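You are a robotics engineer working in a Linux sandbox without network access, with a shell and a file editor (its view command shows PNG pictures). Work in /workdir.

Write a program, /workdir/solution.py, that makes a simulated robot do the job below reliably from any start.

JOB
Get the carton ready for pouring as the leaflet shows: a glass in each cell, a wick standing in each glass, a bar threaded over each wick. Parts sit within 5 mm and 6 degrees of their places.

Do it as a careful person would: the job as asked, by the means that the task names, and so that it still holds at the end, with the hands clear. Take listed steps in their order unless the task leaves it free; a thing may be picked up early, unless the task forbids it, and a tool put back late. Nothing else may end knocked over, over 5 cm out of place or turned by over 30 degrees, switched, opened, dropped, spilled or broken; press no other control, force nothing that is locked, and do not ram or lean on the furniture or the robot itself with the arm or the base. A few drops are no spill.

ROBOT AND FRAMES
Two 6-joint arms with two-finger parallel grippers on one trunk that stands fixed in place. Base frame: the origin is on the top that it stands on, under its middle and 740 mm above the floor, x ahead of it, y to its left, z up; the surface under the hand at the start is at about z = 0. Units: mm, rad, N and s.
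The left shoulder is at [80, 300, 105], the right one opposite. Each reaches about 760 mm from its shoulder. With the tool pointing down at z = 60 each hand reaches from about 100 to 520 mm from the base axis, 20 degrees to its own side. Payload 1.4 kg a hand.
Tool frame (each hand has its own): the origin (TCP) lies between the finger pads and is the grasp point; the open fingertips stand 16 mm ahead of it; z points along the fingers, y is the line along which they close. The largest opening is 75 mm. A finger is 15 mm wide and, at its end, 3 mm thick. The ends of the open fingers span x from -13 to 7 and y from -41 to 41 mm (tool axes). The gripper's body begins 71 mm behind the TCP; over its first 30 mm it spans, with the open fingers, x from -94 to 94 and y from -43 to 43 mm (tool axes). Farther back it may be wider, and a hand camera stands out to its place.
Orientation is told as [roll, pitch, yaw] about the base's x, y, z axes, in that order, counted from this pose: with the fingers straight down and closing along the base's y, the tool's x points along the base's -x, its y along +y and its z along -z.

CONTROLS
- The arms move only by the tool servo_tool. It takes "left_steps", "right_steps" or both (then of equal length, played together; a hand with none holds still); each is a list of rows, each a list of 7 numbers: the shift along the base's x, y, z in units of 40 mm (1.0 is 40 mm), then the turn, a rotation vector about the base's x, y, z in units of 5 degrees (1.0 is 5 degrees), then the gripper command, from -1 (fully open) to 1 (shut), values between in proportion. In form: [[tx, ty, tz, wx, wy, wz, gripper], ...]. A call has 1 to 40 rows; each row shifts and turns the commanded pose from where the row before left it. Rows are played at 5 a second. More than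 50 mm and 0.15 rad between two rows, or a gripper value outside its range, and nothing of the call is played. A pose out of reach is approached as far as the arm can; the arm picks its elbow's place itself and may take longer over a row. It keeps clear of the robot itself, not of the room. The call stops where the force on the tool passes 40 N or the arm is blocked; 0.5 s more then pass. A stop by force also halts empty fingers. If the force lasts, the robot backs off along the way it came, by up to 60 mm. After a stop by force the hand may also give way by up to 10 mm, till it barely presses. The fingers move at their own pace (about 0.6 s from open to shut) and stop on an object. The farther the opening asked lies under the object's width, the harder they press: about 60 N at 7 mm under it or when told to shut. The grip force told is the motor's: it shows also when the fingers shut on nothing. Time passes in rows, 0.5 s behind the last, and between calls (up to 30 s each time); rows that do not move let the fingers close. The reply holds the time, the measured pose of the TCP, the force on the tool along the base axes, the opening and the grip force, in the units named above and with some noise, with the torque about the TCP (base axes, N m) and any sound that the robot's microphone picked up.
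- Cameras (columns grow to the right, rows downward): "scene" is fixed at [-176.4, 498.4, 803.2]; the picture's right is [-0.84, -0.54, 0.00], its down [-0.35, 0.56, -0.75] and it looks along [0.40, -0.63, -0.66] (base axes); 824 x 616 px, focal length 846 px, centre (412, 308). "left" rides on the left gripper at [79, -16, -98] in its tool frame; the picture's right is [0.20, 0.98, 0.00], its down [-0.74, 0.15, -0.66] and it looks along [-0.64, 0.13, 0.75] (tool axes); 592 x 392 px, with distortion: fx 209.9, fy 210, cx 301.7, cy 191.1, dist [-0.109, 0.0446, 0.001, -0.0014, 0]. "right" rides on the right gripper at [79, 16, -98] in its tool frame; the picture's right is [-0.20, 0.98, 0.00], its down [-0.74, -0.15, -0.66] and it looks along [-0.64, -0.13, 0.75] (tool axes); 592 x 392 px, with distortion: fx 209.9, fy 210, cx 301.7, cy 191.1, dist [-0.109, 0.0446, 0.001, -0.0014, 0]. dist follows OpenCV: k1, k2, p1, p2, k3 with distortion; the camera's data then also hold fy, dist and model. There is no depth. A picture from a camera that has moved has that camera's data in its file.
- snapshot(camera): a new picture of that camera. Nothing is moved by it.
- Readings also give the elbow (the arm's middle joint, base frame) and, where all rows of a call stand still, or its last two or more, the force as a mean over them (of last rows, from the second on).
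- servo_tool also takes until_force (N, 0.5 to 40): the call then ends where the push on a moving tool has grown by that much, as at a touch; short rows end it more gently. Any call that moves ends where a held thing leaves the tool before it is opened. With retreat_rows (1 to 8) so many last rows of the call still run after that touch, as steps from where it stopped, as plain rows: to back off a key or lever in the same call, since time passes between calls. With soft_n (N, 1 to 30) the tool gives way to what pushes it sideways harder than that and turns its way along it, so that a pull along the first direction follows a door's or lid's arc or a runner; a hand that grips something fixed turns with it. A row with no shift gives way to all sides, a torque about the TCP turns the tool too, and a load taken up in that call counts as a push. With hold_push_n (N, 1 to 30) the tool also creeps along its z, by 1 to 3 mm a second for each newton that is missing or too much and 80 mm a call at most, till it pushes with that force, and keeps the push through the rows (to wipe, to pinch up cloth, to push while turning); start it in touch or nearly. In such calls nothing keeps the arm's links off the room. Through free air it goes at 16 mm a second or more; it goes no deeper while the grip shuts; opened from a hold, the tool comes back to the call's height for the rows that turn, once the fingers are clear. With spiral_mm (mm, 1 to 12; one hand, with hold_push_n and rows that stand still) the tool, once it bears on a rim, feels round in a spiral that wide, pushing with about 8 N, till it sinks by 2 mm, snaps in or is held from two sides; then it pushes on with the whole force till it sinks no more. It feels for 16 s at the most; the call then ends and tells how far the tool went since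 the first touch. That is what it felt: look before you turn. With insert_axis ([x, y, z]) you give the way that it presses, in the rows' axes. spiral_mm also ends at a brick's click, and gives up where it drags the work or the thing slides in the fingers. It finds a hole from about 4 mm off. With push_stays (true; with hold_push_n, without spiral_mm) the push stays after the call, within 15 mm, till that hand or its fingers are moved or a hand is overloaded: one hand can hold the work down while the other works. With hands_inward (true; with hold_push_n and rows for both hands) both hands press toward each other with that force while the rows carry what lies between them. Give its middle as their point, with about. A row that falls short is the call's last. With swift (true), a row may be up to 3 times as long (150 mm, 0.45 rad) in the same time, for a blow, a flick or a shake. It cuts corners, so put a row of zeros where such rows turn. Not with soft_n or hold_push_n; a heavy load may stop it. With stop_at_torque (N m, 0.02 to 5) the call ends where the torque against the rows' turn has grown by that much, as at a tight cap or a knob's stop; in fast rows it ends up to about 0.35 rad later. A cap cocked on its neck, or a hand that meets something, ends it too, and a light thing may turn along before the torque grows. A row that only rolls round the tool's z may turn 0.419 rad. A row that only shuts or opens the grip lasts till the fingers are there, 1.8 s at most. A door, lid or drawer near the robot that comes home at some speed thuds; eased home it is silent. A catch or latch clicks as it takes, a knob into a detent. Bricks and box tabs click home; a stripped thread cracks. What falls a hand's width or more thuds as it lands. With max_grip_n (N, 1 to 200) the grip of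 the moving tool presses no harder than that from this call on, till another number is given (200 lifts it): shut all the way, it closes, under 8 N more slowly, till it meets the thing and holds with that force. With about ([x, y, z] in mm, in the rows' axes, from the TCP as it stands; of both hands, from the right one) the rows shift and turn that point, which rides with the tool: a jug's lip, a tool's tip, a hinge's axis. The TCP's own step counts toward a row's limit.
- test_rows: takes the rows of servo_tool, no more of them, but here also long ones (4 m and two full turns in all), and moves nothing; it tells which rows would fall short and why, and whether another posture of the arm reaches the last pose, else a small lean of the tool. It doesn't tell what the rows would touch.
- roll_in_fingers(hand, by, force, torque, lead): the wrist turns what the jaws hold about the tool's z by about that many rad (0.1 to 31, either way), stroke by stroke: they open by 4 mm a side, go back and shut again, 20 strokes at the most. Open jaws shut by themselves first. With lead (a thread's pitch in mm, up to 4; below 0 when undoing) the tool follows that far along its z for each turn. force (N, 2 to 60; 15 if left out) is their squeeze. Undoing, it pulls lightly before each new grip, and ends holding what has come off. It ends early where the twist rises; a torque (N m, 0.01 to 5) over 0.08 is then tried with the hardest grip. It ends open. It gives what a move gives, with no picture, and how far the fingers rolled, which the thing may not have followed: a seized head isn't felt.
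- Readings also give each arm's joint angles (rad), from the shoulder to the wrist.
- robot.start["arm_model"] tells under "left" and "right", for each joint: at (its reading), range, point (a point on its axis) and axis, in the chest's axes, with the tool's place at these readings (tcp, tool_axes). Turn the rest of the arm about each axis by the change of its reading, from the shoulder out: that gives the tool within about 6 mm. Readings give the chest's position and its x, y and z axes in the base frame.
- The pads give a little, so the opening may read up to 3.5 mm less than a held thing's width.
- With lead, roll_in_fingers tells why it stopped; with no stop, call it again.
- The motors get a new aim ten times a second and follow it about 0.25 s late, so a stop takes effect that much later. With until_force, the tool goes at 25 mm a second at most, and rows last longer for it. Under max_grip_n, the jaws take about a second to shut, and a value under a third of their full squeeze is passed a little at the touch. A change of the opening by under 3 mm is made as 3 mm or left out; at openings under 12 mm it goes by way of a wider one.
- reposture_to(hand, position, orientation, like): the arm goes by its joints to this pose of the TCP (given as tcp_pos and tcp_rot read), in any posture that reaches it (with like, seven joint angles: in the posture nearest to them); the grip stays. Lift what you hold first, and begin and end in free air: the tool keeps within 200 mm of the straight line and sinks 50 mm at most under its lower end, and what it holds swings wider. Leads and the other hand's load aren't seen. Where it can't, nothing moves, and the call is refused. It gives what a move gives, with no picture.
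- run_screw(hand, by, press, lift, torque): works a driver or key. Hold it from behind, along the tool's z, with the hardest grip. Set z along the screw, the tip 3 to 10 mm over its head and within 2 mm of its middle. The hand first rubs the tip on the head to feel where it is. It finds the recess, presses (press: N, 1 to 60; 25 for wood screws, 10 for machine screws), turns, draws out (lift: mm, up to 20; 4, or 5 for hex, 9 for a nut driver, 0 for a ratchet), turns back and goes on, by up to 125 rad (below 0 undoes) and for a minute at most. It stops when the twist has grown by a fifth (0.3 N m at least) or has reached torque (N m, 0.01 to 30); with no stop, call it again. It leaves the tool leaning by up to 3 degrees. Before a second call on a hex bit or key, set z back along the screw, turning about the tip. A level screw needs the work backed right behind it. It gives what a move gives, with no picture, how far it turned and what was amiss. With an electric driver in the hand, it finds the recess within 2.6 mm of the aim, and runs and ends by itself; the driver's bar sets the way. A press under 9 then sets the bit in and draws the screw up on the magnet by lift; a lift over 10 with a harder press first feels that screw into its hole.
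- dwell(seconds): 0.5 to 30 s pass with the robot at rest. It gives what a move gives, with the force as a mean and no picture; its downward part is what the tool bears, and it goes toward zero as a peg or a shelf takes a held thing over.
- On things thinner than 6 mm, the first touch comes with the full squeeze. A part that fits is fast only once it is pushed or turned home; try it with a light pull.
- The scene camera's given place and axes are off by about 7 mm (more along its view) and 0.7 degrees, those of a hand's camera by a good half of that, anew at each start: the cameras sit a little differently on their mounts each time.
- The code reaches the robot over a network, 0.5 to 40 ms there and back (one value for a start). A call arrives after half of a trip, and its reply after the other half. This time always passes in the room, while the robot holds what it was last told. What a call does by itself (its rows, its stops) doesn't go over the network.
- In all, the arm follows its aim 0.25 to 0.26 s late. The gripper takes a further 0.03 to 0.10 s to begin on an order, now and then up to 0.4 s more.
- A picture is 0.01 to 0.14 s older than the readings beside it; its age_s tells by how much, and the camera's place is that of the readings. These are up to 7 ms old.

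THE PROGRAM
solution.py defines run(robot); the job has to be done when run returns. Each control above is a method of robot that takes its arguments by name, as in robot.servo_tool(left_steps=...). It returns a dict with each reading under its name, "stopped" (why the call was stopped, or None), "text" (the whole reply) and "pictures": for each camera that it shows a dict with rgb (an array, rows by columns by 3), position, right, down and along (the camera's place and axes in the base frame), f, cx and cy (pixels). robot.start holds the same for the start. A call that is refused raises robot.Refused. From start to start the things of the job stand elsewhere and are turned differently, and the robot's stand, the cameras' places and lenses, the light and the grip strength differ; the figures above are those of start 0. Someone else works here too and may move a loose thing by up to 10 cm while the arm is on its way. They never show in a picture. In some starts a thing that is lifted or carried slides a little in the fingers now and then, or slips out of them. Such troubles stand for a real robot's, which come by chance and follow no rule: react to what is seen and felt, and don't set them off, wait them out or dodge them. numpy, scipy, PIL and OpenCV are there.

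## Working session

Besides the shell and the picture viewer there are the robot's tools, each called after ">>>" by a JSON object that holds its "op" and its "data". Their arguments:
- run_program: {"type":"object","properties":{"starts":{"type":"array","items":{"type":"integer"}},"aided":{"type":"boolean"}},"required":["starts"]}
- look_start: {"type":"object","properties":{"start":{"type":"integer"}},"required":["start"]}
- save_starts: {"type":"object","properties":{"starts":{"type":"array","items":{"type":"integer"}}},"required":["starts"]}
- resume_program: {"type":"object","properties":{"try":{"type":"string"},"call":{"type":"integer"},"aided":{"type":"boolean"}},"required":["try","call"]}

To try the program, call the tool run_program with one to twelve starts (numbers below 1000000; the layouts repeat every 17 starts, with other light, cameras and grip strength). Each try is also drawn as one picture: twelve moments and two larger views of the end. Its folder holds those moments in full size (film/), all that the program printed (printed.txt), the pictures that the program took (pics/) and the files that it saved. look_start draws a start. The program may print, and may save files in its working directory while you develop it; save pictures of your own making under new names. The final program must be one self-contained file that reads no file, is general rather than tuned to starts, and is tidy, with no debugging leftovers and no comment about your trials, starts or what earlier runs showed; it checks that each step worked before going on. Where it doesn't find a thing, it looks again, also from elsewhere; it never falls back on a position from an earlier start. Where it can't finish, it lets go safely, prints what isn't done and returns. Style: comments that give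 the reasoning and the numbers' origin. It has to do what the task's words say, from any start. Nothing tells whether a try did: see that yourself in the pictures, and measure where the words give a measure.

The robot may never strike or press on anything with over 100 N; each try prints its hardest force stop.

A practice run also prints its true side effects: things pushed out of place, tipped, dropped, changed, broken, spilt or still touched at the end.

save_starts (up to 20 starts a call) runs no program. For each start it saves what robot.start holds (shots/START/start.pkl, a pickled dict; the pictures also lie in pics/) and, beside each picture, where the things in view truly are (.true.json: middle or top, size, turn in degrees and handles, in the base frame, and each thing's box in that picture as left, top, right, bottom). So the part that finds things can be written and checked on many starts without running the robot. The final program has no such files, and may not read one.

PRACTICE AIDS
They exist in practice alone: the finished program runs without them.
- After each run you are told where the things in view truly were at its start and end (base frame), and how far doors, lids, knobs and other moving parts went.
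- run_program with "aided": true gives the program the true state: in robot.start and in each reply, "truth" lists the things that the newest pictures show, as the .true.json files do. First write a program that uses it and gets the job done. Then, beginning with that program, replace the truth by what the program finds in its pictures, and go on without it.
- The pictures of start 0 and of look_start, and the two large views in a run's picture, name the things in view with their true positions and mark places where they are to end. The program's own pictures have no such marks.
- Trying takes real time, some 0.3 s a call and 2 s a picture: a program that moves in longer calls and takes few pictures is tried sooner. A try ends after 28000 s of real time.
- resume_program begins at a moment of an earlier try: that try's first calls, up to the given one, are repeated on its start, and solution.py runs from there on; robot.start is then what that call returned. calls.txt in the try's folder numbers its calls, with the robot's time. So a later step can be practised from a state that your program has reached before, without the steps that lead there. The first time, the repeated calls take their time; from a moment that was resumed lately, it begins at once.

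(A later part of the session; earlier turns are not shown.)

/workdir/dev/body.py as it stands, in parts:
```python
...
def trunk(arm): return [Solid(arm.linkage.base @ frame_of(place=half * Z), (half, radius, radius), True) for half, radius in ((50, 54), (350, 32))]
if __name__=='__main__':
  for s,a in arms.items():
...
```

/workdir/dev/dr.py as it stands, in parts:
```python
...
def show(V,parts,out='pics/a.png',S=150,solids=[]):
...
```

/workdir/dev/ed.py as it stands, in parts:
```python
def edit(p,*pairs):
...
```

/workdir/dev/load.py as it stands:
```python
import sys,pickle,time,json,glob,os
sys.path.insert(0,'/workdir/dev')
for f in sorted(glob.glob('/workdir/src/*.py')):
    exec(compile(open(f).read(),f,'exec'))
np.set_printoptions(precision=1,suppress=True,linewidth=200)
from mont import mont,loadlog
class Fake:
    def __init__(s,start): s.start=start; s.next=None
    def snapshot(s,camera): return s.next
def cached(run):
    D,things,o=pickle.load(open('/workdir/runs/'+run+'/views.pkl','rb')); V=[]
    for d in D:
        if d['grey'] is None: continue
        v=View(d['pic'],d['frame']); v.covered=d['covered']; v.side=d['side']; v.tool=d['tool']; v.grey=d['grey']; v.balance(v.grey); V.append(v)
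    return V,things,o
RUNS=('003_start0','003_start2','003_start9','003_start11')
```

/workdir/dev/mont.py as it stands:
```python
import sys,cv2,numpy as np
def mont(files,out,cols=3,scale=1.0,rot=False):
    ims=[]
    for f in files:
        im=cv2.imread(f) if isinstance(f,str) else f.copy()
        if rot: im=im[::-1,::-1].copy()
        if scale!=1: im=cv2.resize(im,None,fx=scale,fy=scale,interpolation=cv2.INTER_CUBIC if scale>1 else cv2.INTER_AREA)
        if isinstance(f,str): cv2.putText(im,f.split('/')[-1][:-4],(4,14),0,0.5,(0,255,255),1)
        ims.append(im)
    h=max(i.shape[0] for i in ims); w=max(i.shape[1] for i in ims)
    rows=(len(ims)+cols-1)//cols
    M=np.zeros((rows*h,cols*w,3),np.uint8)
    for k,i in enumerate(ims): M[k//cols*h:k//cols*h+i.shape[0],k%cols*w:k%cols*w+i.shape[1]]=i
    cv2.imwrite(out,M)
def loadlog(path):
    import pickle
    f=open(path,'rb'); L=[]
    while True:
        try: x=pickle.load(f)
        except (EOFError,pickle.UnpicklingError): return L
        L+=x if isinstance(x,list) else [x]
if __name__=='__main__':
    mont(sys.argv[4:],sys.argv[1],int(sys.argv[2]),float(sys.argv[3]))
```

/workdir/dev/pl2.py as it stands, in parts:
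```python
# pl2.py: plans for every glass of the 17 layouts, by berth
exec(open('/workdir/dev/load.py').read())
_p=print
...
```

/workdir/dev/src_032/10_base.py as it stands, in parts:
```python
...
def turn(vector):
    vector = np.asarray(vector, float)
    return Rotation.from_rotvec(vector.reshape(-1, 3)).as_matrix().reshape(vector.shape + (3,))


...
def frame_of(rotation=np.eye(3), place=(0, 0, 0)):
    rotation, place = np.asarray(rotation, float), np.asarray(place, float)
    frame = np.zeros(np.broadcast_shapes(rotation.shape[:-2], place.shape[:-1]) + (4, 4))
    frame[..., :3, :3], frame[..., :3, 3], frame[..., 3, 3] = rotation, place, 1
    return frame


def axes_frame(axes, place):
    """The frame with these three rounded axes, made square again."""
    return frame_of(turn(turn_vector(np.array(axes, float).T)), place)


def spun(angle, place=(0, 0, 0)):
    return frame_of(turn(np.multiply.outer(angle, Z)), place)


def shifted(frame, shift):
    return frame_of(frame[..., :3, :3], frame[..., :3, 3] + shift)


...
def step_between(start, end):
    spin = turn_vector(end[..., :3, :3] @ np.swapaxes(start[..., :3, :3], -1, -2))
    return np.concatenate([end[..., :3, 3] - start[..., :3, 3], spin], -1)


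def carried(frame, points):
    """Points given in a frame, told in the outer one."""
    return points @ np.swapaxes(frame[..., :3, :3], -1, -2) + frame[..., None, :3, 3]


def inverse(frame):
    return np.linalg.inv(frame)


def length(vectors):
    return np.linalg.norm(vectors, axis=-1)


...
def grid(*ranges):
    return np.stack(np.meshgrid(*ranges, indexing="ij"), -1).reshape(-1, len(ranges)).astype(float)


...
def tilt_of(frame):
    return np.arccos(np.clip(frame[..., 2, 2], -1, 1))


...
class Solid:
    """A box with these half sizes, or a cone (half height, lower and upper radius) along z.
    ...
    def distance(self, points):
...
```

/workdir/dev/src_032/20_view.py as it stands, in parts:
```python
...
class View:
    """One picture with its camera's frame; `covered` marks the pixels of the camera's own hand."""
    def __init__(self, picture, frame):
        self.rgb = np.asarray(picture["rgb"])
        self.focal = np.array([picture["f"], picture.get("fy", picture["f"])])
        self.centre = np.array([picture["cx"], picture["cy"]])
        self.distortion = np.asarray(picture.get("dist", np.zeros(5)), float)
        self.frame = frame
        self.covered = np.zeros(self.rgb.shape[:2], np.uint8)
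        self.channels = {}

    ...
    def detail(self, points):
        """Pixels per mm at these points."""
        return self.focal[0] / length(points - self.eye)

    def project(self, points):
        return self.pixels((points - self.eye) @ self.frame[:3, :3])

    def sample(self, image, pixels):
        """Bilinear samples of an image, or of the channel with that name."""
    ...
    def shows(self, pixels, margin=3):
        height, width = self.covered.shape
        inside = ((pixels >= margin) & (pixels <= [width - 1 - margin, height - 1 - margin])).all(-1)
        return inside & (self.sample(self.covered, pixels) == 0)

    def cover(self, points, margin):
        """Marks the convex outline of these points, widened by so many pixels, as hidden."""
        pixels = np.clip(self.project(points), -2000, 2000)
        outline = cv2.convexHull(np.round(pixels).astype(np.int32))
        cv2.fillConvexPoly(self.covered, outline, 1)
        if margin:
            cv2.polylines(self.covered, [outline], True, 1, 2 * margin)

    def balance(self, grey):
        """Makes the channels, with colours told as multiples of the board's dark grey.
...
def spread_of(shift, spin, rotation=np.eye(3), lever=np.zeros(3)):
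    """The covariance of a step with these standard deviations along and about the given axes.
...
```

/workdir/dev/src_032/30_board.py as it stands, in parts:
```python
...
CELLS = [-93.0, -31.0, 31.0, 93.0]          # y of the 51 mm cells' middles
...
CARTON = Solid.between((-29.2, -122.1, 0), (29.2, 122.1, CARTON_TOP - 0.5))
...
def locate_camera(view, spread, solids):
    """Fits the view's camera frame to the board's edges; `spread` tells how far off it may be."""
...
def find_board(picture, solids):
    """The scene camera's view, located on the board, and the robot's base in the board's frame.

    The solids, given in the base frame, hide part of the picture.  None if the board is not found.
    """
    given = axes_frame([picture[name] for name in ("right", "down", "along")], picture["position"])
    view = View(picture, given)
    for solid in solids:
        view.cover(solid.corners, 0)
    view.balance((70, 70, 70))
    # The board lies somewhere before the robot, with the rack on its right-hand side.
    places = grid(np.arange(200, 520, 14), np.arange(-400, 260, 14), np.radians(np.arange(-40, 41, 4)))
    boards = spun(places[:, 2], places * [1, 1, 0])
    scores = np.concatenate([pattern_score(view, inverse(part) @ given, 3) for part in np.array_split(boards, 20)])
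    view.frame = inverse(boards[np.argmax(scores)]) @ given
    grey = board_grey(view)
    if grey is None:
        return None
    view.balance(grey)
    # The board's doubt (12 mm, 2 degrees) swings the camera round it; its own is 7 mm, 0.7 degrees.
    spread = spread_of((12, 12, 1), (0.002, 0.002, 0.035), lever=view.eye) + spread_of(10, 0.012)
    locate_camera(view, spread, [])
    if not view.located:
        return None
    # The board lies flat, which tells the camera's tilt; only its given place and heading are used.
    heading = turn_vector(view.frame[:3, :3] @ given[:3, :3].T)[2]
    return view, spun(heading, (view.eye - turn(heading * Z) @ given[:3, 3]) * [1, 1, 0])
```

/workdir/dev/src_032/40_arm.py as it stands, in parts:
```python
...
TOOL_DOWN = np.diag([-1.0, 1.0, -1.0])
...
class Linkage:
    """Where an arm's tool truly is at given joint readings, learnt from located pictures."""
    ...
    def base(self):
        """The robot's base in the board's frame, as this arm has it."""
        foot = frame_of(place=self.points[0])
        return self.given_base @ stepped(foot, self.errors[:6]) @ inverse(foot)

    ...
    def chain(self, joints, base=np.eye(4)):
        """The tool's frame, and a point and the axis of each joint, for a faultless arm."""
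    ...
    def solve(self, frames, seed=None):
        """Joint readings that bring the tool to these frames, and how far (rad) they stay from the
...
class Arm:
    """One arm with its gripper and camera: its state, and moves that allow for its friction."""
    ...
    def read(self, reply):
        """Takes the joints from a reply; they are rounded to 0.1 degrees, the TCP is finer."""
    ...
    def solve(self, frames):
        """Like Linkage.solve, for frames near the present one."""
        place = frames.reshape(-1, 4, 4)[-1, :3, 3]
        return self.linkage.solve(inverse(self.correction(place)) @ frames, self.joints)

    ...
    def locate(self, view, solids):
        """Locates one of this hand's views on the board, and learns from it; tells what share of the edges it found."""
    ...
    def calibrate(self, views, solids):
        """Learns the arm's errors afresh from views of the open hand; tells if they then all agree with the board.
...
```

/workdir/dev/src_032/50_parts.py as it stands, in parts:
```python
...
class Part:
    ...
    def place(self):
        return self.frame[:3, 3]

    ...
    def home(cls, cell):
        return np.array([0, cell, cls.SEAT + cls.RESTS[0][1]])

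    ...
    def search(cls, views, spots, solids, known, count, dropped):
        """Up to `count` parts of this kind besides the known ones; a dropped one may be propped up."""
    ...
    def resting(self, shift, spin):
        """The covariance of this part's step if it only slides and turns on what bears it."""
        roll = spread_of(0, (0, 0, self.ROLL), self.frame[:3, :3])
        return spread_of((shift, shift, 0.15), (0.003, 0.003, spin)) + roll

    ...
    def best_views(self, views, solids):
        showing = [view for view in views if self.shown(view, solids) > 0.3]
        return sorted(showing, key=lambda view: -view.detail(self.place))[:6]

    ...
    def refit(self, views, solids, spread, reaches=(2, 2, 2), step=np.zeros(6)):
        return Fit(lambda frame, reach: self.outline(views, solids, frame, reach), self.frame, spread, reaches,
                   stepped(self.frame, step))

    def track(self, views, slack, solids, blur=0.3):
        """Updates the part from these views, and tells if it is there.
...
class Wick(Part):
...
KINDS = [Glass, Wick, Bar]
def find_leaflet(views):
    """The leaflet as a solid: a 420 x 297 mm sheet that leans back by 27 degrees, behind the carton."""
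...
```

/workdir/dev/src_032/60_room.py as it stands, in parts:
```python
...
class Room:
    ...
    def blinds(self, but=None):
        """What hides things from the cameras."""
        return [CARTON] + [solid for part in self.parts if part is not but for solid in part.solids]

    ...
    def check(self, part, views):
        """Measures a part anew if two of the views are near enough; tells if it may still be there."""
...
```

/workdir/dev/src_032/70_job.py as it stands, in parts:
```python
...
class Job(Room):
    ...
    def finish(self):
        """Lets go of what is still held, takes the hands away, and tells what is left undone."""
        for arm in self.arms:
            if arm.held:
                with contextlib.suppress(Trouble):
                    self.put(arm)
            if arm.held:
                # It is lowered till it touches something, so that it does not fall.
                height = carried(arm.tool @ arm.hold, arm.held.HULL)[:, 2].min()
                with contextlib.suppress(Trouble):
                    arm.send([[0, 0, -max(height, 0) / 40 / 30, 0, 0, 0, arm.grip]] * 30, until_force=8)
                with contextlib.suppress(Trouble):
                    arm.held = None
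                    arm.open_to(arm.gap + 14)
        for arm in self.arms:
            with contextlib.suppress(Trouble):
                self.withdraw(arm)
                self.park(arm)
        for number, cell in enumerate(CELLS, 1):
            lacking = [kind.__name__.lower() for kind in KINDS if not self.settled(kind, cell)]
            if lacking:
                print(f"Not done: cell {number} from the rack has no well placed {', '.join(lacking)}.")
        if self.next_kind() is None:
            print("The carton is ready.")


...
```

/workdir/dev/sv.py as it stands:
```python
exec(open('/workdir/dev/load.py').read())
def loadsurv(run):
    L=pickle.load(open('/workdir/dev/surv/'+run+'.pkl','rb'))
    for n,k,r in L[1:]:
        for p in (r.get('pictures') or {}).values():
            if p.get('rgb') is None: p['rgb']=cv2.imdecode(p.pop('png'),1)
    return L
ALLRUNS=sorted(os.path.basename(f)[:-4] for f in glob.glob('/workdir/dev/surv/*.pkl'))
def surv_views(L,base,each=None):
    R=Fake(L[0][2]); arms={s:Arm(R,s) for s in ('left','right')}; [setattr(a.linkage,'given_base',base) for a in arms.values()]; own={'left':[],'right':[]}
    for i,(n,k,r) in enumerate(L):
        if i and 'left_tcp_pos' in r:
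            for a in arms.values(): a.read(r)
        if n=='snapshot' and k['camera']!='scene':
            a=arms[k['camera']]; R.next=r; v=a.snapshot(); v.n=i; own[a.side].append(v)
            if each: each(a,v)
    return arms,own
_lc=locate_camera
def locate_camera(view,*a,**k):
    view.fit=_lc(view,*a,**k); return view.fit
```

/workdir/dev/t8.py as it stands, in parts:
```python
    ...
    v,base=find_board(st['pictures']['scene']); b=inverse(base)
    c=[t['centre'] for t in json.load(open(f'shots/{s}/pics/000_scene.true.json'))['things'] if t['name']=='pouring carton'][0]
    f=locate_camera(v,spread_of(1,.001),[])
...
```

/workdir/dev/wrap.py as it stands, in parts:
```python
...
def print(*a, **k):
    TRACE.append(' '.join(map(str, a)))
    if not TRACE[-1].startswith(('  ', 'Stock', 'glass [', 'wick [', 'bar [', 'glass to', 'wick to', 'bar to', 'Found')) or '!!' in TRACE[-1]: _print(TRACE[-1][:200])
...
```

View /tmp/s.png

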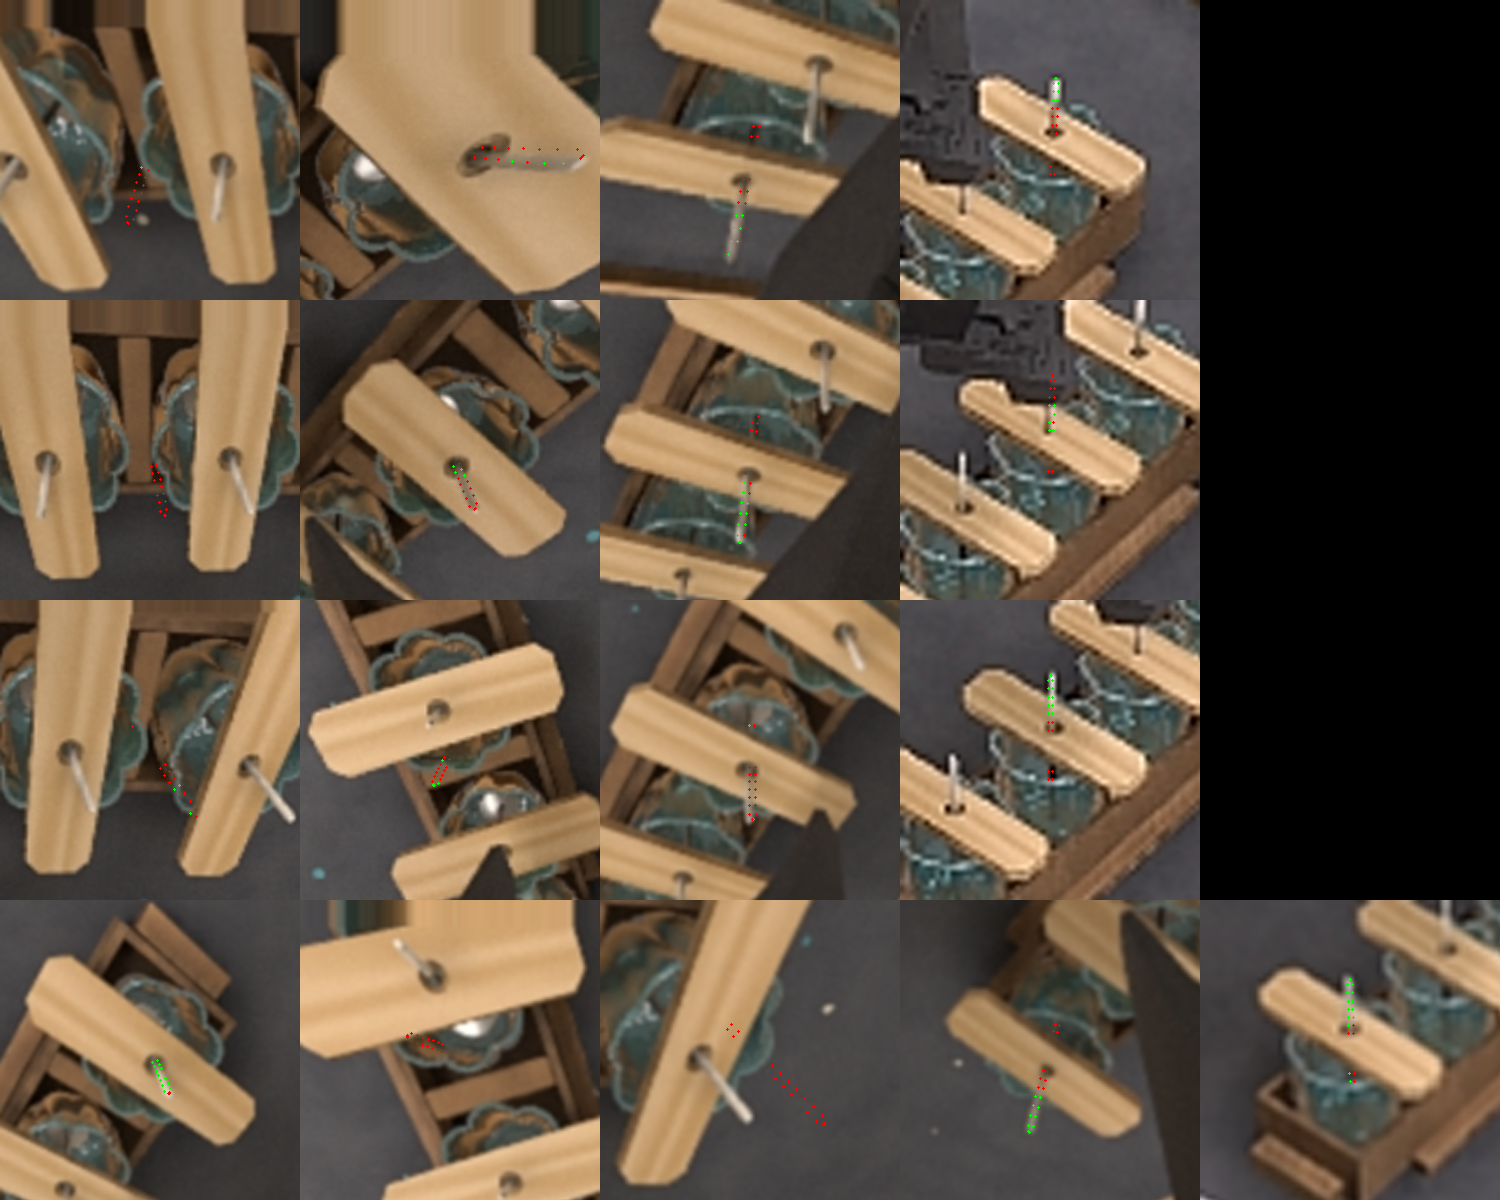

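```bash
cd /workdir && export OMP_NUM_THREADS=1 && cat > dev/fc.py <<'EOF'
# the last check of a run, rebuilt from its saved pictures
exec(open('/workdir/dev/load.py').read())
START0=pickle.load(open('/workdir/shots/0/start.pkl','rb'))
def picture(run,name):
    p=json.load(open(f'/workdir/runs/{run}/pics/{name}.json')); p['rgb']=cv2.imread(f'/workdir/runs/{run}/pics/{name}.png')[...,::-1].copy(); return p
def names(run): return sorted((os.path.basename(f)[:-4] for f in glob.glob(f'/workdir/runs/{run}/pics/*.png')),key=lambda n:int(n.split('_')[0]))
def full_carton():
    return [k(frame_of(place=k.home(c))) for c in CELLS for k in KINDS]
NOM=Linkage(START0,'right'); NOM.errors=0*NOM.errors
def hand_view(run,name):
    p=picture(run,name); cam=axes_frame([p[n] for n in ('right','down','along')],p['position'])
    tool=cam@inverse(NOM.given_mount); best=None
    for r in (0,-1.5,1.5):
        way=tool[:3,3]-NOM.points[0]
        j,room=NOM.solve(tool,np.array([np.arctan2(way[1],way[0])*np.sign(NOM.axes[0,2]),0.3,1.6,0.9,np.pi/2,r]))
        m=length(step_between(NOM.chain(j)[0],tool)*[1,1,1,200,200,200])
        if best is None or m<best[0]: best=(m,j)
        if m<1: break
    v=View(p,cam); v.joints,v.slack,v.gap,v.name=best[1],np.zeros(6),75.,name
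    return v
def rebuild(run,last=None):
    N=names(run); scene,base=find_board(picture(run,'000_scene'),[])
    arm=Arm(Fake(START0),'right'); arm.linkage.given_base=base
    R=[n for n in N if n.endswith('right') and not n.startswith('000')]
    S=[hand_view(run,n) for n in R[:8]]
    ok=arm.calibrate(S,[CARTON])
    last=last or R[-4:]+[N[-1]]
    parts=full_carton(); blinds=[CARTON]+[s for p in parts for s in p.solids]
    V=[hand_view(run,n) for n in last[:-1]]
    for _ in range(2): sh=[arm.locate(v,blinds) for v in V]
    v=View(picture(run,last[-1]),scene.frame); v.name=last[-1]; arm.joints=V[-1].joints
    for s in arm.solids: v.cover(s.corners,0)
    v.balance(scene.grey); locate_camera(v,spread_of(2,0.002),blinds); V.append(v)
    leaflet=find_leaflet([s for s in S if s.located])
    return dict(run=run,ok=ok,shares=sh,leaflet=(leaflet.frame,leaflet.size),views=[dict(name=v.name,png=cv2.imencode('.png',v.rgb)[1],focal=v.focal,centre=v.centre,distortion=v.distortion,frame=v.frame,covered=cv2.imencode('.png',v.covered)[1],grey=v.grey) for v in V])
def unpack(s):
    V=[]
    for d in s['views']:
        v=View(dict(rgb=cv2.imdecode(d['png'],1),f=d['focal'][0],fy=d['focal'][1],cx=d['centre'][0],cy=d['centre'][1],dist=d['distortion']),d['frame']); v.covered=cv2.imdecode(d['covered'],0); v.balance(d['grey']); v.name=d['name']; V.append(v)
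    room=Job.__new__(Job); room.parts=full_carton(); room.leaflet=Solid(*s['leaflet']); room.unseen=[]
    for p in room.parts: p.spread=p.resting(0.7,0.02)
    return V,room
if __name__=='__main__':
    os.makedirs('/workdir/fc',exist_ok=True)
    runs=[r for r in sorted(os.listdir('/workdir/runs')) if r>='015' and os.path.exists(f'/workdir/runs/{r}/printed.txt') and 'The carton is ready' in open(f'/workdir/runs/{r}/printed.txt').read()]
    jobs=[(r,None,r) for r in runs[::-1]]; jobs.insert(0,('034_start5014',['651_right','653_right','655_right','657_right','658_scene'],'034_start5014x'))
    for r,last,out in jobs[int(sys.argv[1])::2]:
        if os.path.exists(f'/workdir/fc/{out}.pkl'): continue
        try:
            s=rebuild(r,last); pickle.dump(s,open(f'/workdir/fc/{out}.pkl','wb')); print(out,s['ok'],np.round(s['shares'],2).tolist(),flush=True)
        except Exception as e: print(out,'ERR',repr(e)[:80],flush=True)
EOF
(timeout 560 python3 dev/fc.py 0 > /tmp/a.txt 2>&1 & timeout 560 python3 dev/fc.py 1 > /tmp/b.txt 2>&1; wait); cat /tmp/a.txt /tmp/b.txt | sort | awk '{printf "%s; ", $0}'
```

```text
021_start63 ERR KeyError('grey'); 021_start79 ERR KeyError('grey'); 021_start81 ERR KeyError('grey'); 021_start84 ERR KeyError('grey'); 025_start1005 ERR KeyError('grey'); 025_start1012 ERR TypeError('cannot unpack non-iterable NoneType object'); 025_start20021 ERR KeyError('grey'); 025_start20034 ERR KeyError('grey'); 025_start300047 ERR KeyError('grey'); 028_start20025 ERR KeyError('grey'); 028_start300044 ERR KeyError('grey'); 028_start300048 ERR KeyError('grey'); 029_start300044 ERR FileNotFoundError(2, 'No such file or directory'); 030_start3005 ERR KeyError('grey'); 030_start3008 ERR KeyError('grey'); 030_start3010 ERR KeyError('grey'); 031_start3009 ERR KeyError('grey');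 031_start3012 ERR KeyError('grey'); 031_start3014 ERR KeyError('grey'); 031_start3018 ERR TypeError('cannot unpack non-iterable NoneType object'); 031_start3023 ERR KeyError('grey'); 032_start5000 ERR KeyError('grey'); 032_start5001 ERR KeyError('grey'); 032_start5002 ERR KeyError('grey'); 032_start5003 ERR KeyError('grey'); 032_start5004 ERR KeyError('grey'); 032_start5005 ERR KeyError('grey'); 033_start5006 ERR KeyError('grey'); 033_start5007 ERR KeyError('grey'); 033_start5008 ERR KeyError('grey'); 033_start5009 ERR KeyError('grey'); 033_start5010 ERR KeyError('grey'); 033_start5011 ERR KeyError('grey'); 034_start5012 ERR KeyError('grey'); 034_start5013 ERR KeyError('grey'); 034_start5014 ERR KeyError('grey'); 034_start5014x ERR KeyError('grey'); 034_start5015 ERR KeyError('grey'); 034_start5016 ERR KeyError('grey'); 035_start5006 ERR KeyError('grey'); 035_start5014 ERR KeyError('grey'); 
```

```bash
cd /workdir && export OMP_NUM_THREADS=1 && sed -i 's/^    ok=arm.calibrate(S,\[CARTON\])/    for v in S: arm.locate(v,[CARTON])\n    ok=arm.calibrate(S,[CARTON])/; s/r>=.015./r>="012"/' dev/fc.py && (timeout 570 python3 dev/fc.py 0 > /tmp/a.txt 2>&1 & timeout 570 python3 dev/fc.py 1 > /tmp/b.txt 2>&1; wait); cat /tmp/a.txt /tmp/b.txt | sort | awk '{printf "%s; ", $0}'
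```

```text
021_start63 True [0.89, 0.91, 0.9, 0.83]; 021_start79 True [0.92, 0.83, 0.86, 0.84]; 021_start81 True [0.84, 0.89, 0.91, 0.86]; 021_start84 True [0.89, 0.87, 0.83, 0.92]; 025_start1005 True [0.82, 0.88, 0.91, 0.86]; 025_start1012 ERR TypeError('cannot unpack non-iterable NoneType object'); 025_start20021 True [0.86, 0.88, 0.91, 0.85]; 025_start20034 True [0.88, 0.82, 0.88, 0.96]; 025_start300047 True [0.9, 0.83, 0.89, 0.9]; 028_start20025 True [0.89, 0.87, 0.79, 0.8]; 028_start300044 True [0.9, 0.82, 0.89, 0.93]; 028_start300048 True [0.9, 0.76, 0.85, 0.8]; 029_start300044 ERR FileNotFoundError(2, 'No such file or directory'); 030_start3005 True [0.77, 0.98, 0.95, 0.84]; 030_start3008 True [0.74, 0.92, 0.85, 0.79]; 030_start3010 True [0.73, 0.88, 0.93, 0.85]; 031_start3009 True [0.87, 0.9, 0.88, 0.86]; 031_start3012 True [0.88, 0.88, 0.89, 0.92]; 031_start3014 True [0.84, 0.86, 0.73, 0.88]; 031_start3018 ERR TypeError('cannot unpack non-iterable NoneType object'); 031_start3023 True [0.89, 0.85, 0.82, 0.84]; 032_start5000 True [0.88, 0.9, 0.78, 0.86]; 032_start5001 True [0.84, 0.87, 0.91, 0.86]; 032_start5002 True [0.75, 0.8, 0.91, 0.77]; 032_start5003 True [0.89, 0.89, 0.82, 0.82]; 032_start5004 True [0.91, 0.89, 0.8, 0.82]; 032_start5005 True [0.88, 0.92, 0.86, 0.79]; 033_start5006 True [0.91, 0.87, 0.85, 0.81]; 033_start5007 True [0.83, 0.91, 0.88, 0.84]; 033_start5008 True [0.88, 0.91, 0.74, 0.83]; 033_start5009 True [0.91, 0.89, 0.9, 0.79]; 033_start5010 True [0.84, 0.87, 0.9, 0.86]; 033_start5011 True [0.89, 0.9, 0.84, 0.84]; 034_start5012 True [0.9, 0.84, 0.89, 0.9]; 034_start5013 True [0.9, 0.83, 0.81, 0.79]; 034_start5014 True [0.93, 0.88, 0.91, 0.89]; 034_start5014x True [0.89, 0.95, 0.85, 0.86]; 034_start5015 True [0.92, 0.75, 0.79, 0.85]; 034_start5016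 True [0.81, 0.86, 0.84, 0.92]; 035_start5006 True [0.91, 0.93, 0.87, 0.82]; 035_start5014 True [0.88, 0.91, 0.77, 0.82]; 
```

```bash
cd /workdir && export OMP_NUM_THREADS=1 && cat > dev/fc2.py <<'EOF'
exec(open('/workdir/dev/fc.py').read().split("if __name__")[0])
R={k:[] for k in KINDS}
for f in sorted(glob.glob('/workdir/fc/*.pkl')):
    V,room=unpack(pickle.load(open(f,'rb')))
    for p in sorted(room.parts,key=lambda p:-p.LAYER):
        b=room.blinds(p); near=[v for v in p.best_views(V,b) if v.detail(p.place)>0.65]
        ok=room.check(p,V)
        fit=p.refit(near,b,p.spread) if near else None
        R[type(p)].append((round(float(fit.share),2) if fit else 9,int(fit.count) if fit else 0,len(near),bool(ok),bool(p.moved),round(float(p.fault),2),os.path.basename(f)[:-4],p.cell))
for k in KINDS:
    L=sorted(R[k]); print(k.__name__,'limit',0.8*k.SHARE,'pct',[L[int(len(L)*q)][0] for q in (0,.05,.25,.5,.9)],'unseen',sum(l[2]<2 for l in L),'gone',sum(not l[3] for l in L),'moved',sum(l[4] for l in L),'faults',sorted(l[5] for l in L)[-5:])
    for l in L[:7]: print('   ',l)
EOF
python3 dev/fc2.py
```

```text
Glass limit 0.27999999999999997 pct [0.38, 0.64, 0.76, 0.81, 0.9] unseen 38 gone 0 moved 0 faults [0.3, 0.34, 0.34, 0.39, 0.46]
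    (0.38, 11, 1, True, False, 0.0, '021_start81', -31.0)
    (0.52, 57, 3, True, False, 0.07, '028_start20025', 93.0)
    (0.55, 59, 3, True, False, 0.14, '028_start300044', 93.0)
    (0.59, 21, 1, True, False, 0.0, '035_start5006', -93.0)
    (0.62, 18, 1, True, False, 0.0, '032_start5004', -31.0)
    (0.63, 52, 3, True, False, 0.04, '028_start20025', 31.0)
    (0.64, 18, 1, True, False, 0.0, '028_start300048', -31.0)
Wick limit 0.496 pct [0.48, 0.63, 0.73, 0.79, 0.9] unseen 0 gone 0 moved 1 faults [0.35, 0.38, 0.41, 0.47, 0.52]
    (0.48, 41, 4, True, False, 0.21, '034_start5014x', -93.0)
    (0.56, 36, 3, True, False, 0.09, '032_start5004', -93.0)
    (0.57, 60, 5, True, False, 0.18, '028_start20025', -93.0)
    (0.59, 44, 4, True, False, 0.23, '033_start5006', -31.0)
    (0.6, 30, 3, True, False, 0.33, '021_start63', -93.0)
    (0.61, 33, 3, True, False, 0.11, '028_start300048', -31.0)
    (0.61, 46, 4, True, False, 0.23, '028_start300044', 93.0)
Bar limit 0.512 pct [0.62, 0.75, 0.8, 0.84, 0.9] unseen 0 gone 0 moved 0 faults [0.36, 0.38, 0.4, 0.43, 0.51]
    (0.62, 257, 4, True, False, 0.26, '028_start300044', 93.0)
    (0.71, 233, 3, True, False, 0.15, '032_start5004', -93.0)
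    (0.73, 177, 2, True, False, 0.2, '034_start5014', -93.0)
    (0.73, 290, 4, True, False, 0.07, '025_start20034', -93.0)
    (0.73, 362, 4, True, False, 0.17, '032_start5002', 93.0)
    (0.74, 284, 3, True, False, 0.22, '033_start5008', 93.0)
    (0.75, 279, 4, True, False, 0.14, '021_start81', -93.0)
```

```bash
cd /workdir && export OMP_NUM_THREADS=1 && cat > dev/fc3.py <<'EOF'
# phantoms: with all twelve parts known, anything found is false
exec(open('/workdir/dev/fc.py').read().split("if __name__")[0])
kinds=[k for k in KINDS if k.__name__ in sys.argv[2].split(',')]
for f in sorted(glob.glob('/workdir/fc/*.pkl'))[int(sys.argv[1])::2]:
    V,room=unpack(pickle.load(open(f,'rb')))
    for p in sorted(room.parts,key=lambda p:-p.LAYER): room.check(p,V)
    for kind in kinds:
        spots=grid(np.arange(-170,170,kind.STEP),np.arange(-170,170,kind.STEP),[0]); spots=spots[room.leaflet.distance(spots+20*Z)>0]
        for p in kind.search(V,spots,[CARTON,room.leaflet],room.parts,1,True):
            print(os.path.basename(f)[:-4],p,p.place.round(),'tilt %.0f merit %.2f'%(np.degrees(tilt_of(p.frame)),p.merit),'leaflet',room.leaflet.distance(p.core)[[0,-1]].round(),'low %.0f'%carried(p.frame,p.HULL)[:,2].min(),flush=True)
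EOF
time (timeout 570 python3 dev/fc3.py 0 Glass,Wick,Bar > /tmp/a.txt 2>&1 & timeout 570 python3 dev/fc3.py 1 Glass,Wick,Bar > /tmp/b.txt 2>&1; wait); cat /tmp/a.txt /tmp/b.txt | sort
```

```text
025_start300047 wick [-158.  164.   19.] tilt 95 merit 0.29 leaflet [307. 305.] low 13
030_start3010 wick [-161.   29.   19.] tilt 95 merit 0.24 leaflet [318. 312.] low 13
032_start5001 wick [-89. 154.  19.] tilt 95 merit 0.24 leaflet [278. 203.] low 13
real	5m23.288s
user	10m36.529s
sys	0m2.667s
```

```bash
cd /workdir && export OMP_NUM_THREADS=1 && cat dev/dr3.py; ls /tmp/dr3_*; grep -i wick $(ls -t /tmp/dr3_* | head -1) | cut -c1-170
```

```text
# dr3.py half: success of the search on all stored drop cases
__name__='x'; exec(open('/workdir/dev/dr.py').read())
runs=sorted(os.path.basename(os.path.dirname(f)) for f in glob.glob('/workdir/runs/*/seeks.pkl') if os.path.basename(os.path.dirname(f))>='018')
runs=[r for r in runs if r!='025_start300044']
if len(sys.argv)>2: exec(open(sys.argv[2]).read())
k=0
for run in runs[int(sys.argv[1])::2]:
    seen={}
    for s in seeks(run):
        if not s['dropped']: continue
        V,room,missing=unpack(s)
        kinds=[K.__name__ for K in KINDS if sum(isinstance(p,K) for p in room.parts)<4]
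        key=str({k:(missing[k][0]/5).round() for k in kinds if k in missing}); seen[key]=seen.get(key,0)+1
        if seen[key]>4: continue
        n=len(room.parts); t=time.time(); room.seek(V,s['low'],s['high'],True)
        T=[np.array(t['centre'])-s['origin'] for t in s['truth']]
        for kd in kinds:
            new=[p for p in room.parts[n:] if type(p).__name__==kd]
            T=[np.array(t['centre'])-s['origin'] for t in s['truth'] if t['name']==NAMES[kd]]
            e=[min([length(p.place-x) for x in T]+[999]) for p in new]
            st='none' if not new else 'ok' if max(e)<5 else 'WRONG'
            print(run,s['n'],kd,st,missing[kd][0].round().tolist() if kd in missing else None,missing[kd][1] if kd in missing else '',[(round(x,1),round(float(p.merit),2)) for x,p in zip(e,new)],flush=True)
/tmp/dr3_base.txt
/tmp/dr3_dim.txt
/tmp/dr3_mask.txt
019_start63 262 Wick ok [-26.0, -120.0, 56.0] 34 [(np.float64(1.0), 0.36)]
019_start69 291 Wick ok [66.0, -44.0, 22.0] 100 [(np.float64(1.6), 0.29)]
019_start70 275 Wick ok [3.0, -149.0, 18.0] 95 [(np.float64(0.9), 0.34)]
020_start63 343 Wick ok [-45.0, -113.0, 59.0] 0 [(np.float64(0.7), 0.33)]
020_start63 661 Wick none [1.0, -31.0, 69.0] 1 []
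020_start68 560 Wick none [0.0, 31.0, 69.0] 0 []
020_start68 605 Wick none [0.0, 31.0, 69.0] 0 []
020_start68 712 Wick ok [0.0, 31.0, 69.0] 0 [(np.float64(0.8), 0.28)]
020_start68 726 Wick ok [0.0, 31.0, 69.0] 0 [(np.float64(0.6), 0.42)]
020_start69 354 Wick ok [-3.0, -187.0, 18.0] 95 [(np.float64(1.6), 0.43)]
020_start69 408 Wick ok [-72.0, -179.0, 18.0] 95 [(np.float64(1.6), 0.43)]
020_start70 328 Wick ok [14.0, -190.0, 18.0] 95 [(np.float64(1.2), 0.42)]
020_start73 391 Wick none [151.0, -6.0, 33.0] 77 []
020_start73 482 Wick ok [89.0, -107.0, 18.0] 95 [(np.float64(1.0), 0.46)]
021_start63 351 Wick ok [0.0, -150.0, 18.0] 95 [(np.float64(1.2), 0.35)]
021_start63 488 Wick ok [0.0, -150.0, 18.0] 95 [(np.float64(1.3), 0.37)]
021_start63 543 Wick ok [-106.0, 61.0, 18.0] 95 [(np.float64(1.5), 0.36)]
021_start79 340 Wick ok [-31.0, -192.0, 59.0] 0 [(np.float64(0.6), 0.42)]
021_start81 318 Wick ok [-30.0, -196.0, 59.0] 0 [(np.float64(0.3), 0.51)]
021_start84 372 Wick ok [2.0, 33.0, 69.0] 0 [(np.float64(0.6), 0.4)]
030_start3005 337 Wick ok [-89.0, -195.0, 59.0] 0 [(np.float64(0.5), 0.62)]
030_start3009 377 Wick ok [32.0, -195.0, 59.0] 0 [(np.float64(0.4), 0.56)]
030_start3010 242 Wick ok [-21.0, -166.0, 18.0] 95 [(np.float64(1.1), 0.38)]
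030_start3010 342 Wick ok [-104.0, -29.0, 18.0] 95 [(np.float64(1.1), 0.46)]
```

```bash
cd /workdir && export OMP_NUM_THREADS=1 && cat > /tmp/t2.py <<'EOF'
exec(open('/workdir/dev/fc.py').read().split("if __name__")[0])
exec("def show"+open('/workdir/dev/dr.py').read().split("def show")[1])
IM=[]
for name,drop in (('034_start5014x',1),('025_start300047',0),('030_start3010',0),('032_start5001',0)):
    V,room=unpack(pickle.load(open(f'/workdir/fc/{name}.pkl','rb')))
    for p in sorted(room.parts,key=lambda p:-p.LAYER): room.check(p,V)
    if drop: del room.parts[1]
    kind=Wick
    spots=grid(np.arange(-170,170,kind.STEP),np.arange(-170,170,kind.STEP),[0]); spots=spots[room.leaflet.distance(spots+20*Z)>0]
    print(name,room.leaflet.frame[:3,3])
    for p in kind.search(V,spots,[CARTON,room.leaflet],room.parts,2,True):
        print(name,p,p.place.round(),'tilt %.0f merit %.2f'%(np.degrees(tilt_of(p.frame)),p.merit),'leaflet',room.leaflet.distance(p.core)[[0,-1]].round(),'low %.0f'%carried(p.frame,p.HULL)[:,2].min(),len(p.best_views(V,room.blinds())),flush=True)
        show(V,[p],'/tmp/s.png',150,room.blinds(p)); IM.append(cv2.imread('/tmp/s.png'))
mont(IM,'/tmp/s.png',1)
EOF
python3 /tmp/t2.py
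```

```text
034_start5014x [277.9  -0.3  70.8]
034_start5014x wick [176. 159.  88.] tilt 77 merit 0.24 leaflet [12. 62.] low 69 3
025_start300047 [277.7  -0.2  70.8]
025_start300047 wick [-158.  164.   19.] tilt 95 merit 0.29 leaflet [307. 305.] low 13 1
025_start300047 wick [-155.  145.    6.] tilt 95 merit 0.27 leaflet [302. 297.] low 0 1
030_start3010 [283.6  -8.9  70.8]
030_start3010 wick [-161.   29.   19.] tilt 95 merit 0.24 leaflet [318. 312.] low 13 1
032_start5001 [280.1  20.1  70.8]
032_start5001 wick [-89. 154.  19.] tilt 95 merit 0.24 leaflet [278. 203.] low 13 1
```

View /tmp/s.png

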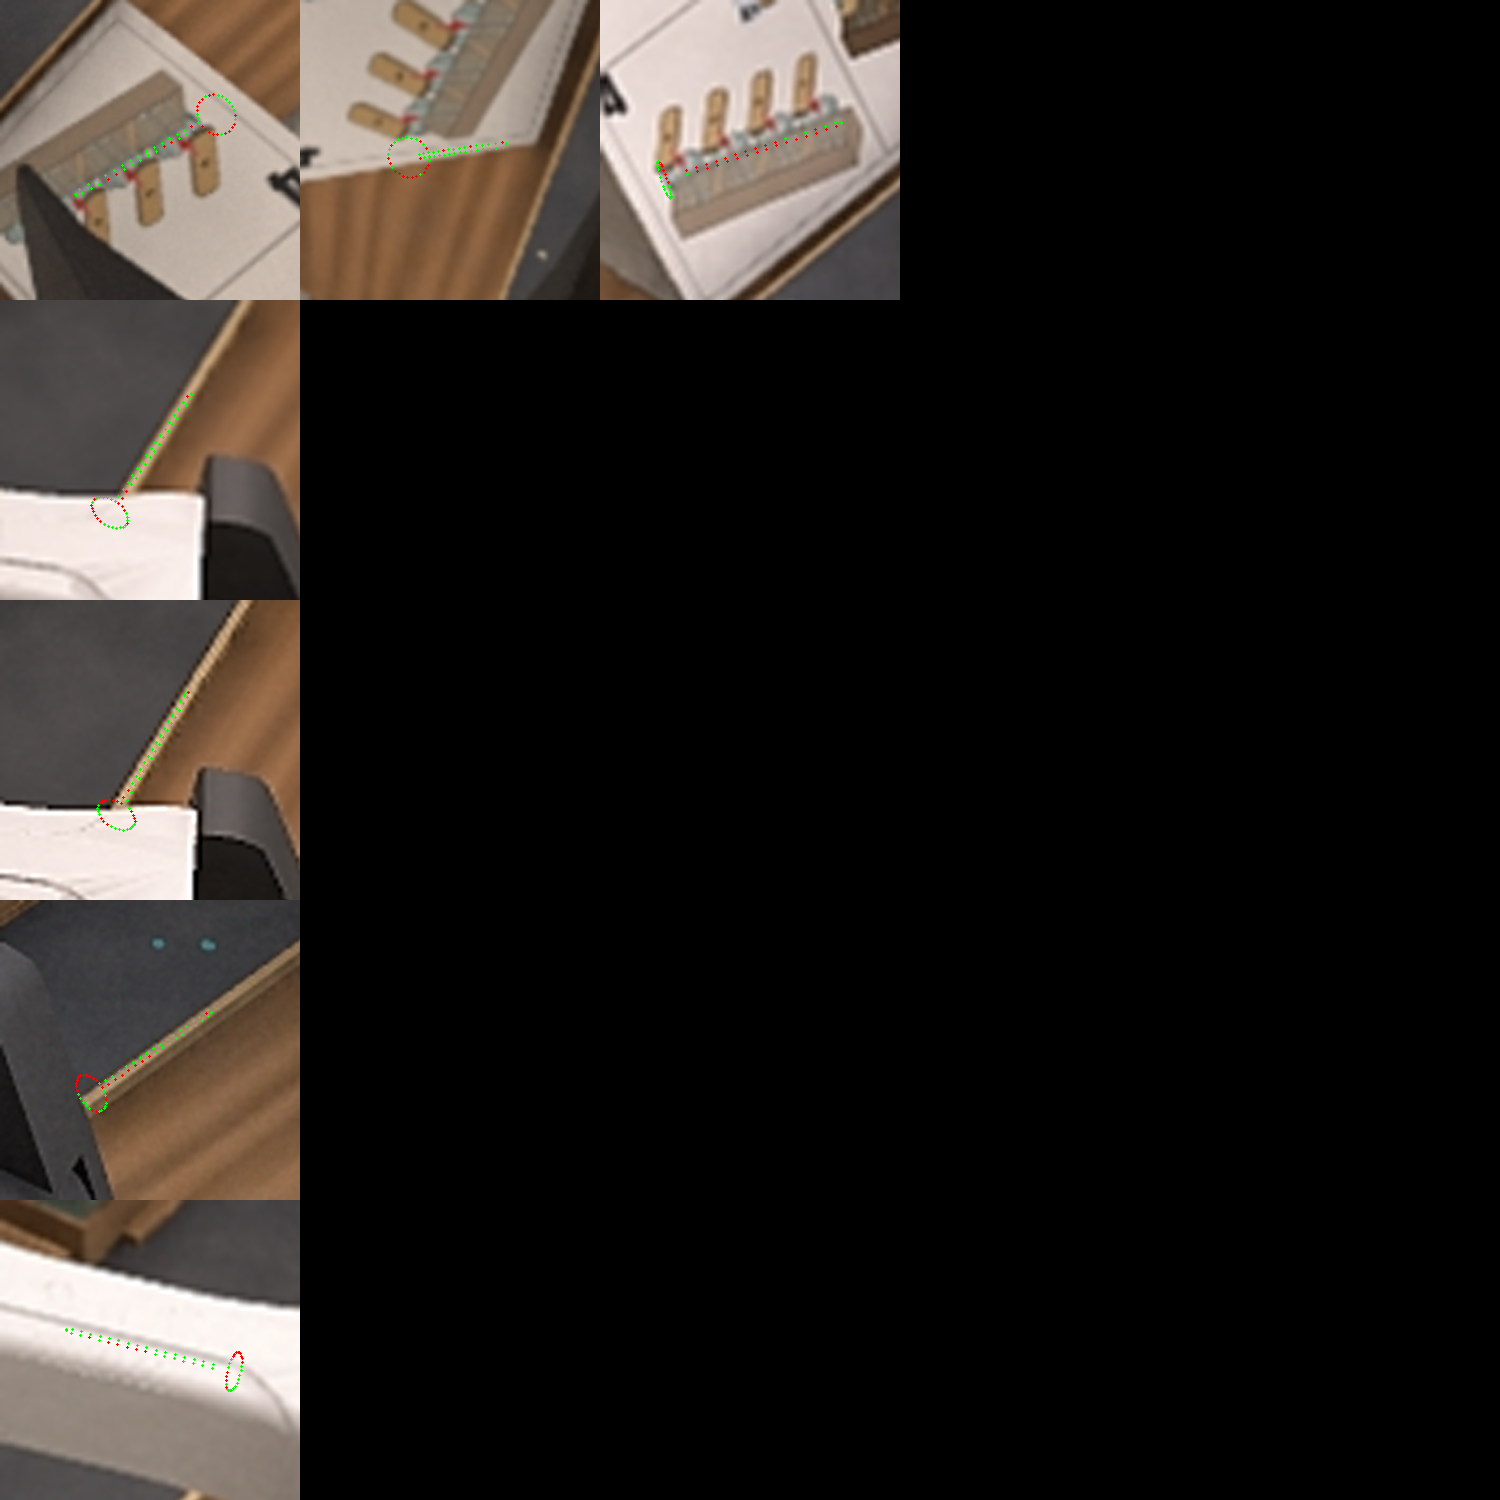

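```bash
cd /workdir && export OMP_NUM_THREADS=1 && cat dev/sv2.py; cat dev/ed.py; cat > /tmp/t3.py <<'EOF'
exec(open('/workdir/dev/fc.py').read().split("if __name__")[0])
W,B,BD,T=[],[],[],[]
for f in sorted(glob.glob('/workdir/fc/*.pkl')):
    V,room=unpack(pickle.load(open(f,'rb')))
    for p in sorted(room.parts,key=lambda p:-p.LAYER):
        if p.LAYER: room.check(p,V)
    for v in V[:-1]:
        for p in room.parts:
            if isinstance(p,Wick) and v.detail(p.place+40*Z)>1.2:
                px=v.project(carried(p.frame,np.outer([25,32,39],Z)))
                if v.shows(px,6).all(): W.append(v.sample('colour',px).mean(0))
            if isinstance(p,Bar) and v.detail(p.place)>1:
                px=v.project(carried(p.frame,grid([-30,30],[-6,6],[3])))
                if v.shows(px,6).all(): B.append(np.median(v.sample('colour',px),0))
np.set_printoptions(precision=2)
for n,A in (('wick',W),('bar',B)):
    A=np.array(A); q=[2,10,50,90,98]; print(n,len(A),'blue',np.percentile(A[:,2],q),'red',np.percentile(A[:,0],q),'ratio',np.percentile(A[:,0]/A[:,2],q))
EOF
python3 /tmp/t3.py
```

```text
exec(open('/workdir/dev/sv.py').read())
_p=print
for run in sys.argv[1:] or ALLRUNS:
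    L=loadsurv(run); job=Room(Fake(L[0][2]))
    arms,own=surv_views(L,job.arms[0].linkage.given_base,lambda a,v:a.locate(v,[]))
    views=[]
    for s,a in arms.items(): assert a.calibrate(own[s],[CARTON]); views+=[v for v in own[s] if v.located]
    job.leaflet=find_leaflet(views); print=lambda *a:None; t=time.process_time(); job.seek(views,*WORK_AREA); print=_p
    T={}
    for n,k,r in L:
        for t_ in r.get('truth') or []: T[(t_['name'],tuple(t_['centre']))]=t_
    o=[np.array(c)*[1,1,0] for (n,c) in T if n=='pouring carton'][0]
    out=[]
    for p in job.parts:
        c=[t_ for (n,_),t_ in T.items() if str(p) in n.split()]; e=[length(np.array(x['centre'])-o-p.place) for x in c]; i=np.argmin(e)
        bad=e[i]>1.5 or abs(np.degrees(tilt_of(p.frame))-c[i]['tilt'])>8
        if bad or p.merit<0.35*p.SHARE*1.6: out.append('%s%s err %.1f tilt %d/%d m %.2f'%('!!'*int(e[i]>4),p,e[i],np.degrees(tilt_of(p.frame)),c[i]['tilt'],p.merit))
    print(run,len(job.parts),[round(float(min(p.merit for p in job.parts if type(p) is k)),2) for k in KINDS],out,'%.0fs'%(time.process_time()-t),flush=True)
def edit(p,*pairs):
    s=open(p).read()
    for a,b in pairs:
        if isinstance(a,tuple):
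            i=s.index(a[0]); j=s.index(a[1],i) if a[1] else len(s); s=s[:i]+b+s[j:]
        else:
            assert s.count(a)==1,(p,a,s.count(a)); s=s.replace(a,b)
    open(p,'w').write(s)
wick 171 blue [0.96 1.12 2.18 2.96 3.53] red [2.   2.27 3.61 4.84 5.47] ratio [1.47 1.53 1.73 2.07 2.27]
bar 219 blue [0.78 0.92 1.26 1.52 1.78] red [2.87 3.29 4.13 4.91 5.59] ratio [2.86 3.05 3.3  3.64 3.89]
```

```bash
cd /workdir && export OMP_NUM_THREADS=1 && python3 - <<'EOF'
exec(open('dev/ed.py').read())
edit('dev/fc.py',("""    v=View(picture(run,last[-1]),scene.frame)""","""    pre=hand_view(run,R[R.index(last[0])-1]); pre.gap=31.; arm.locate(pre,blinds)
    v=View(picture(run,last[-1]),scene.frame)"""),("V.append(v)\n    leaflet","V+=[v,pre]\n    leaflet"),
 ("    return V,room","    room.pre=V.pop()\n    return V,room"),
 ("    for s in arm.solids: v.cover(s.corners,0)","""    left=Arm(Fake(START0),'left'); left.linkage.given_base=base
    left.joints=left.linkage.solve(left.linkage.base@spun(0.35,left.linkage.points[0]*[1,1,0])@frame_of(turn(-0.6*Y)@TOOL_DOWN,(250,0,210)))[0]
    for s in arm.solids+left.solids: v.cover(s.corners,0)"""))
EOF
rm -r fc; (timeout 570 python3 dev/fc.py 0 > /tmp/a.txt 2>&1 & timeout 570 python3 dev/fc.py 1 > /tmp/b.txt 2>&1; wait); ls fc | wc -l
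cat > dev/fc4.py <<'EOF'
# wick under a bar: shares of true ones and of ones put 25 mm along the bar, in the last check and in the single view
exec(open('/workdir/dev/fc.py').read().split("if __name__")[0])
P,N,P1,N1,E=[],[],[],[],[]
for f in sorted(glob.glob('/workdir/fc/*.pkl')):
    V,room=unpack(pickle.load(open(f,'rb')))
    for p in room.parts:
        if p.LAYER==2: room.check(p,V)
    W=[p for p in room.parts if p.LAYER==1]
    for p in W:
        b=room.blinds(p); near=[v for v in p.best_views(V,b) if v.detail(p.place)>0.65]
        ok=room.check(p,V); P.append((p.refit(near,b,p.spread).share,ok,p.moved)); E.append(p.fault)
        for dx in (-22,22):
            q=Wick(shifted(p.frame,dx*X)); q.spread=q.resting(0.7,0.02)
            ok=room.check(q,V); N.append((q.refit(near,b,q.spread).share,ok,0))
    tool=room.pre.frame@inverse(NOM.given_mount)
    p=min(W,key=lambda p:length((p.place-tool[:3,3])[:2])); b=room.blinds(p); slack=p.resting(2,0.1)+spread_of(1,0.05)
    for dx,out in ((0,P1),(-22,N1),(22,N1)):
        q=Wick(shifted(p.frame,dx*X+(dx!=0)*7*Y)); q.spread=q.resting(0.7,0.02)
        ok=q.track([room.pre],slack,b); out.append((q.refit([room.pre],b,q.spread).share,ok,q.moved))
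np.set_printoptions(precision=2)
for n,A in (('true',P),('false',N),('true single',P1),('false single',N1)):
    A=np.array(A,float); print(n,len(A),'share',np.percentile(A[:,0],[0,2,10,50,90,98,100]),'accepted',int(A[:,1].sum()),'moved',int(A[:,2].sum()))
print('faults',np.percentile(E,[50,90,98,100]))
EOF
```

```text
38
```

```bash
cd /workdir && export OMP_NUM_THREADS=1 && time python3 dev/fc4.py
```

```text
Still running in the background as job /tmp/bash_jobs.1000/fe7b7284a079 (pid 16022).
```

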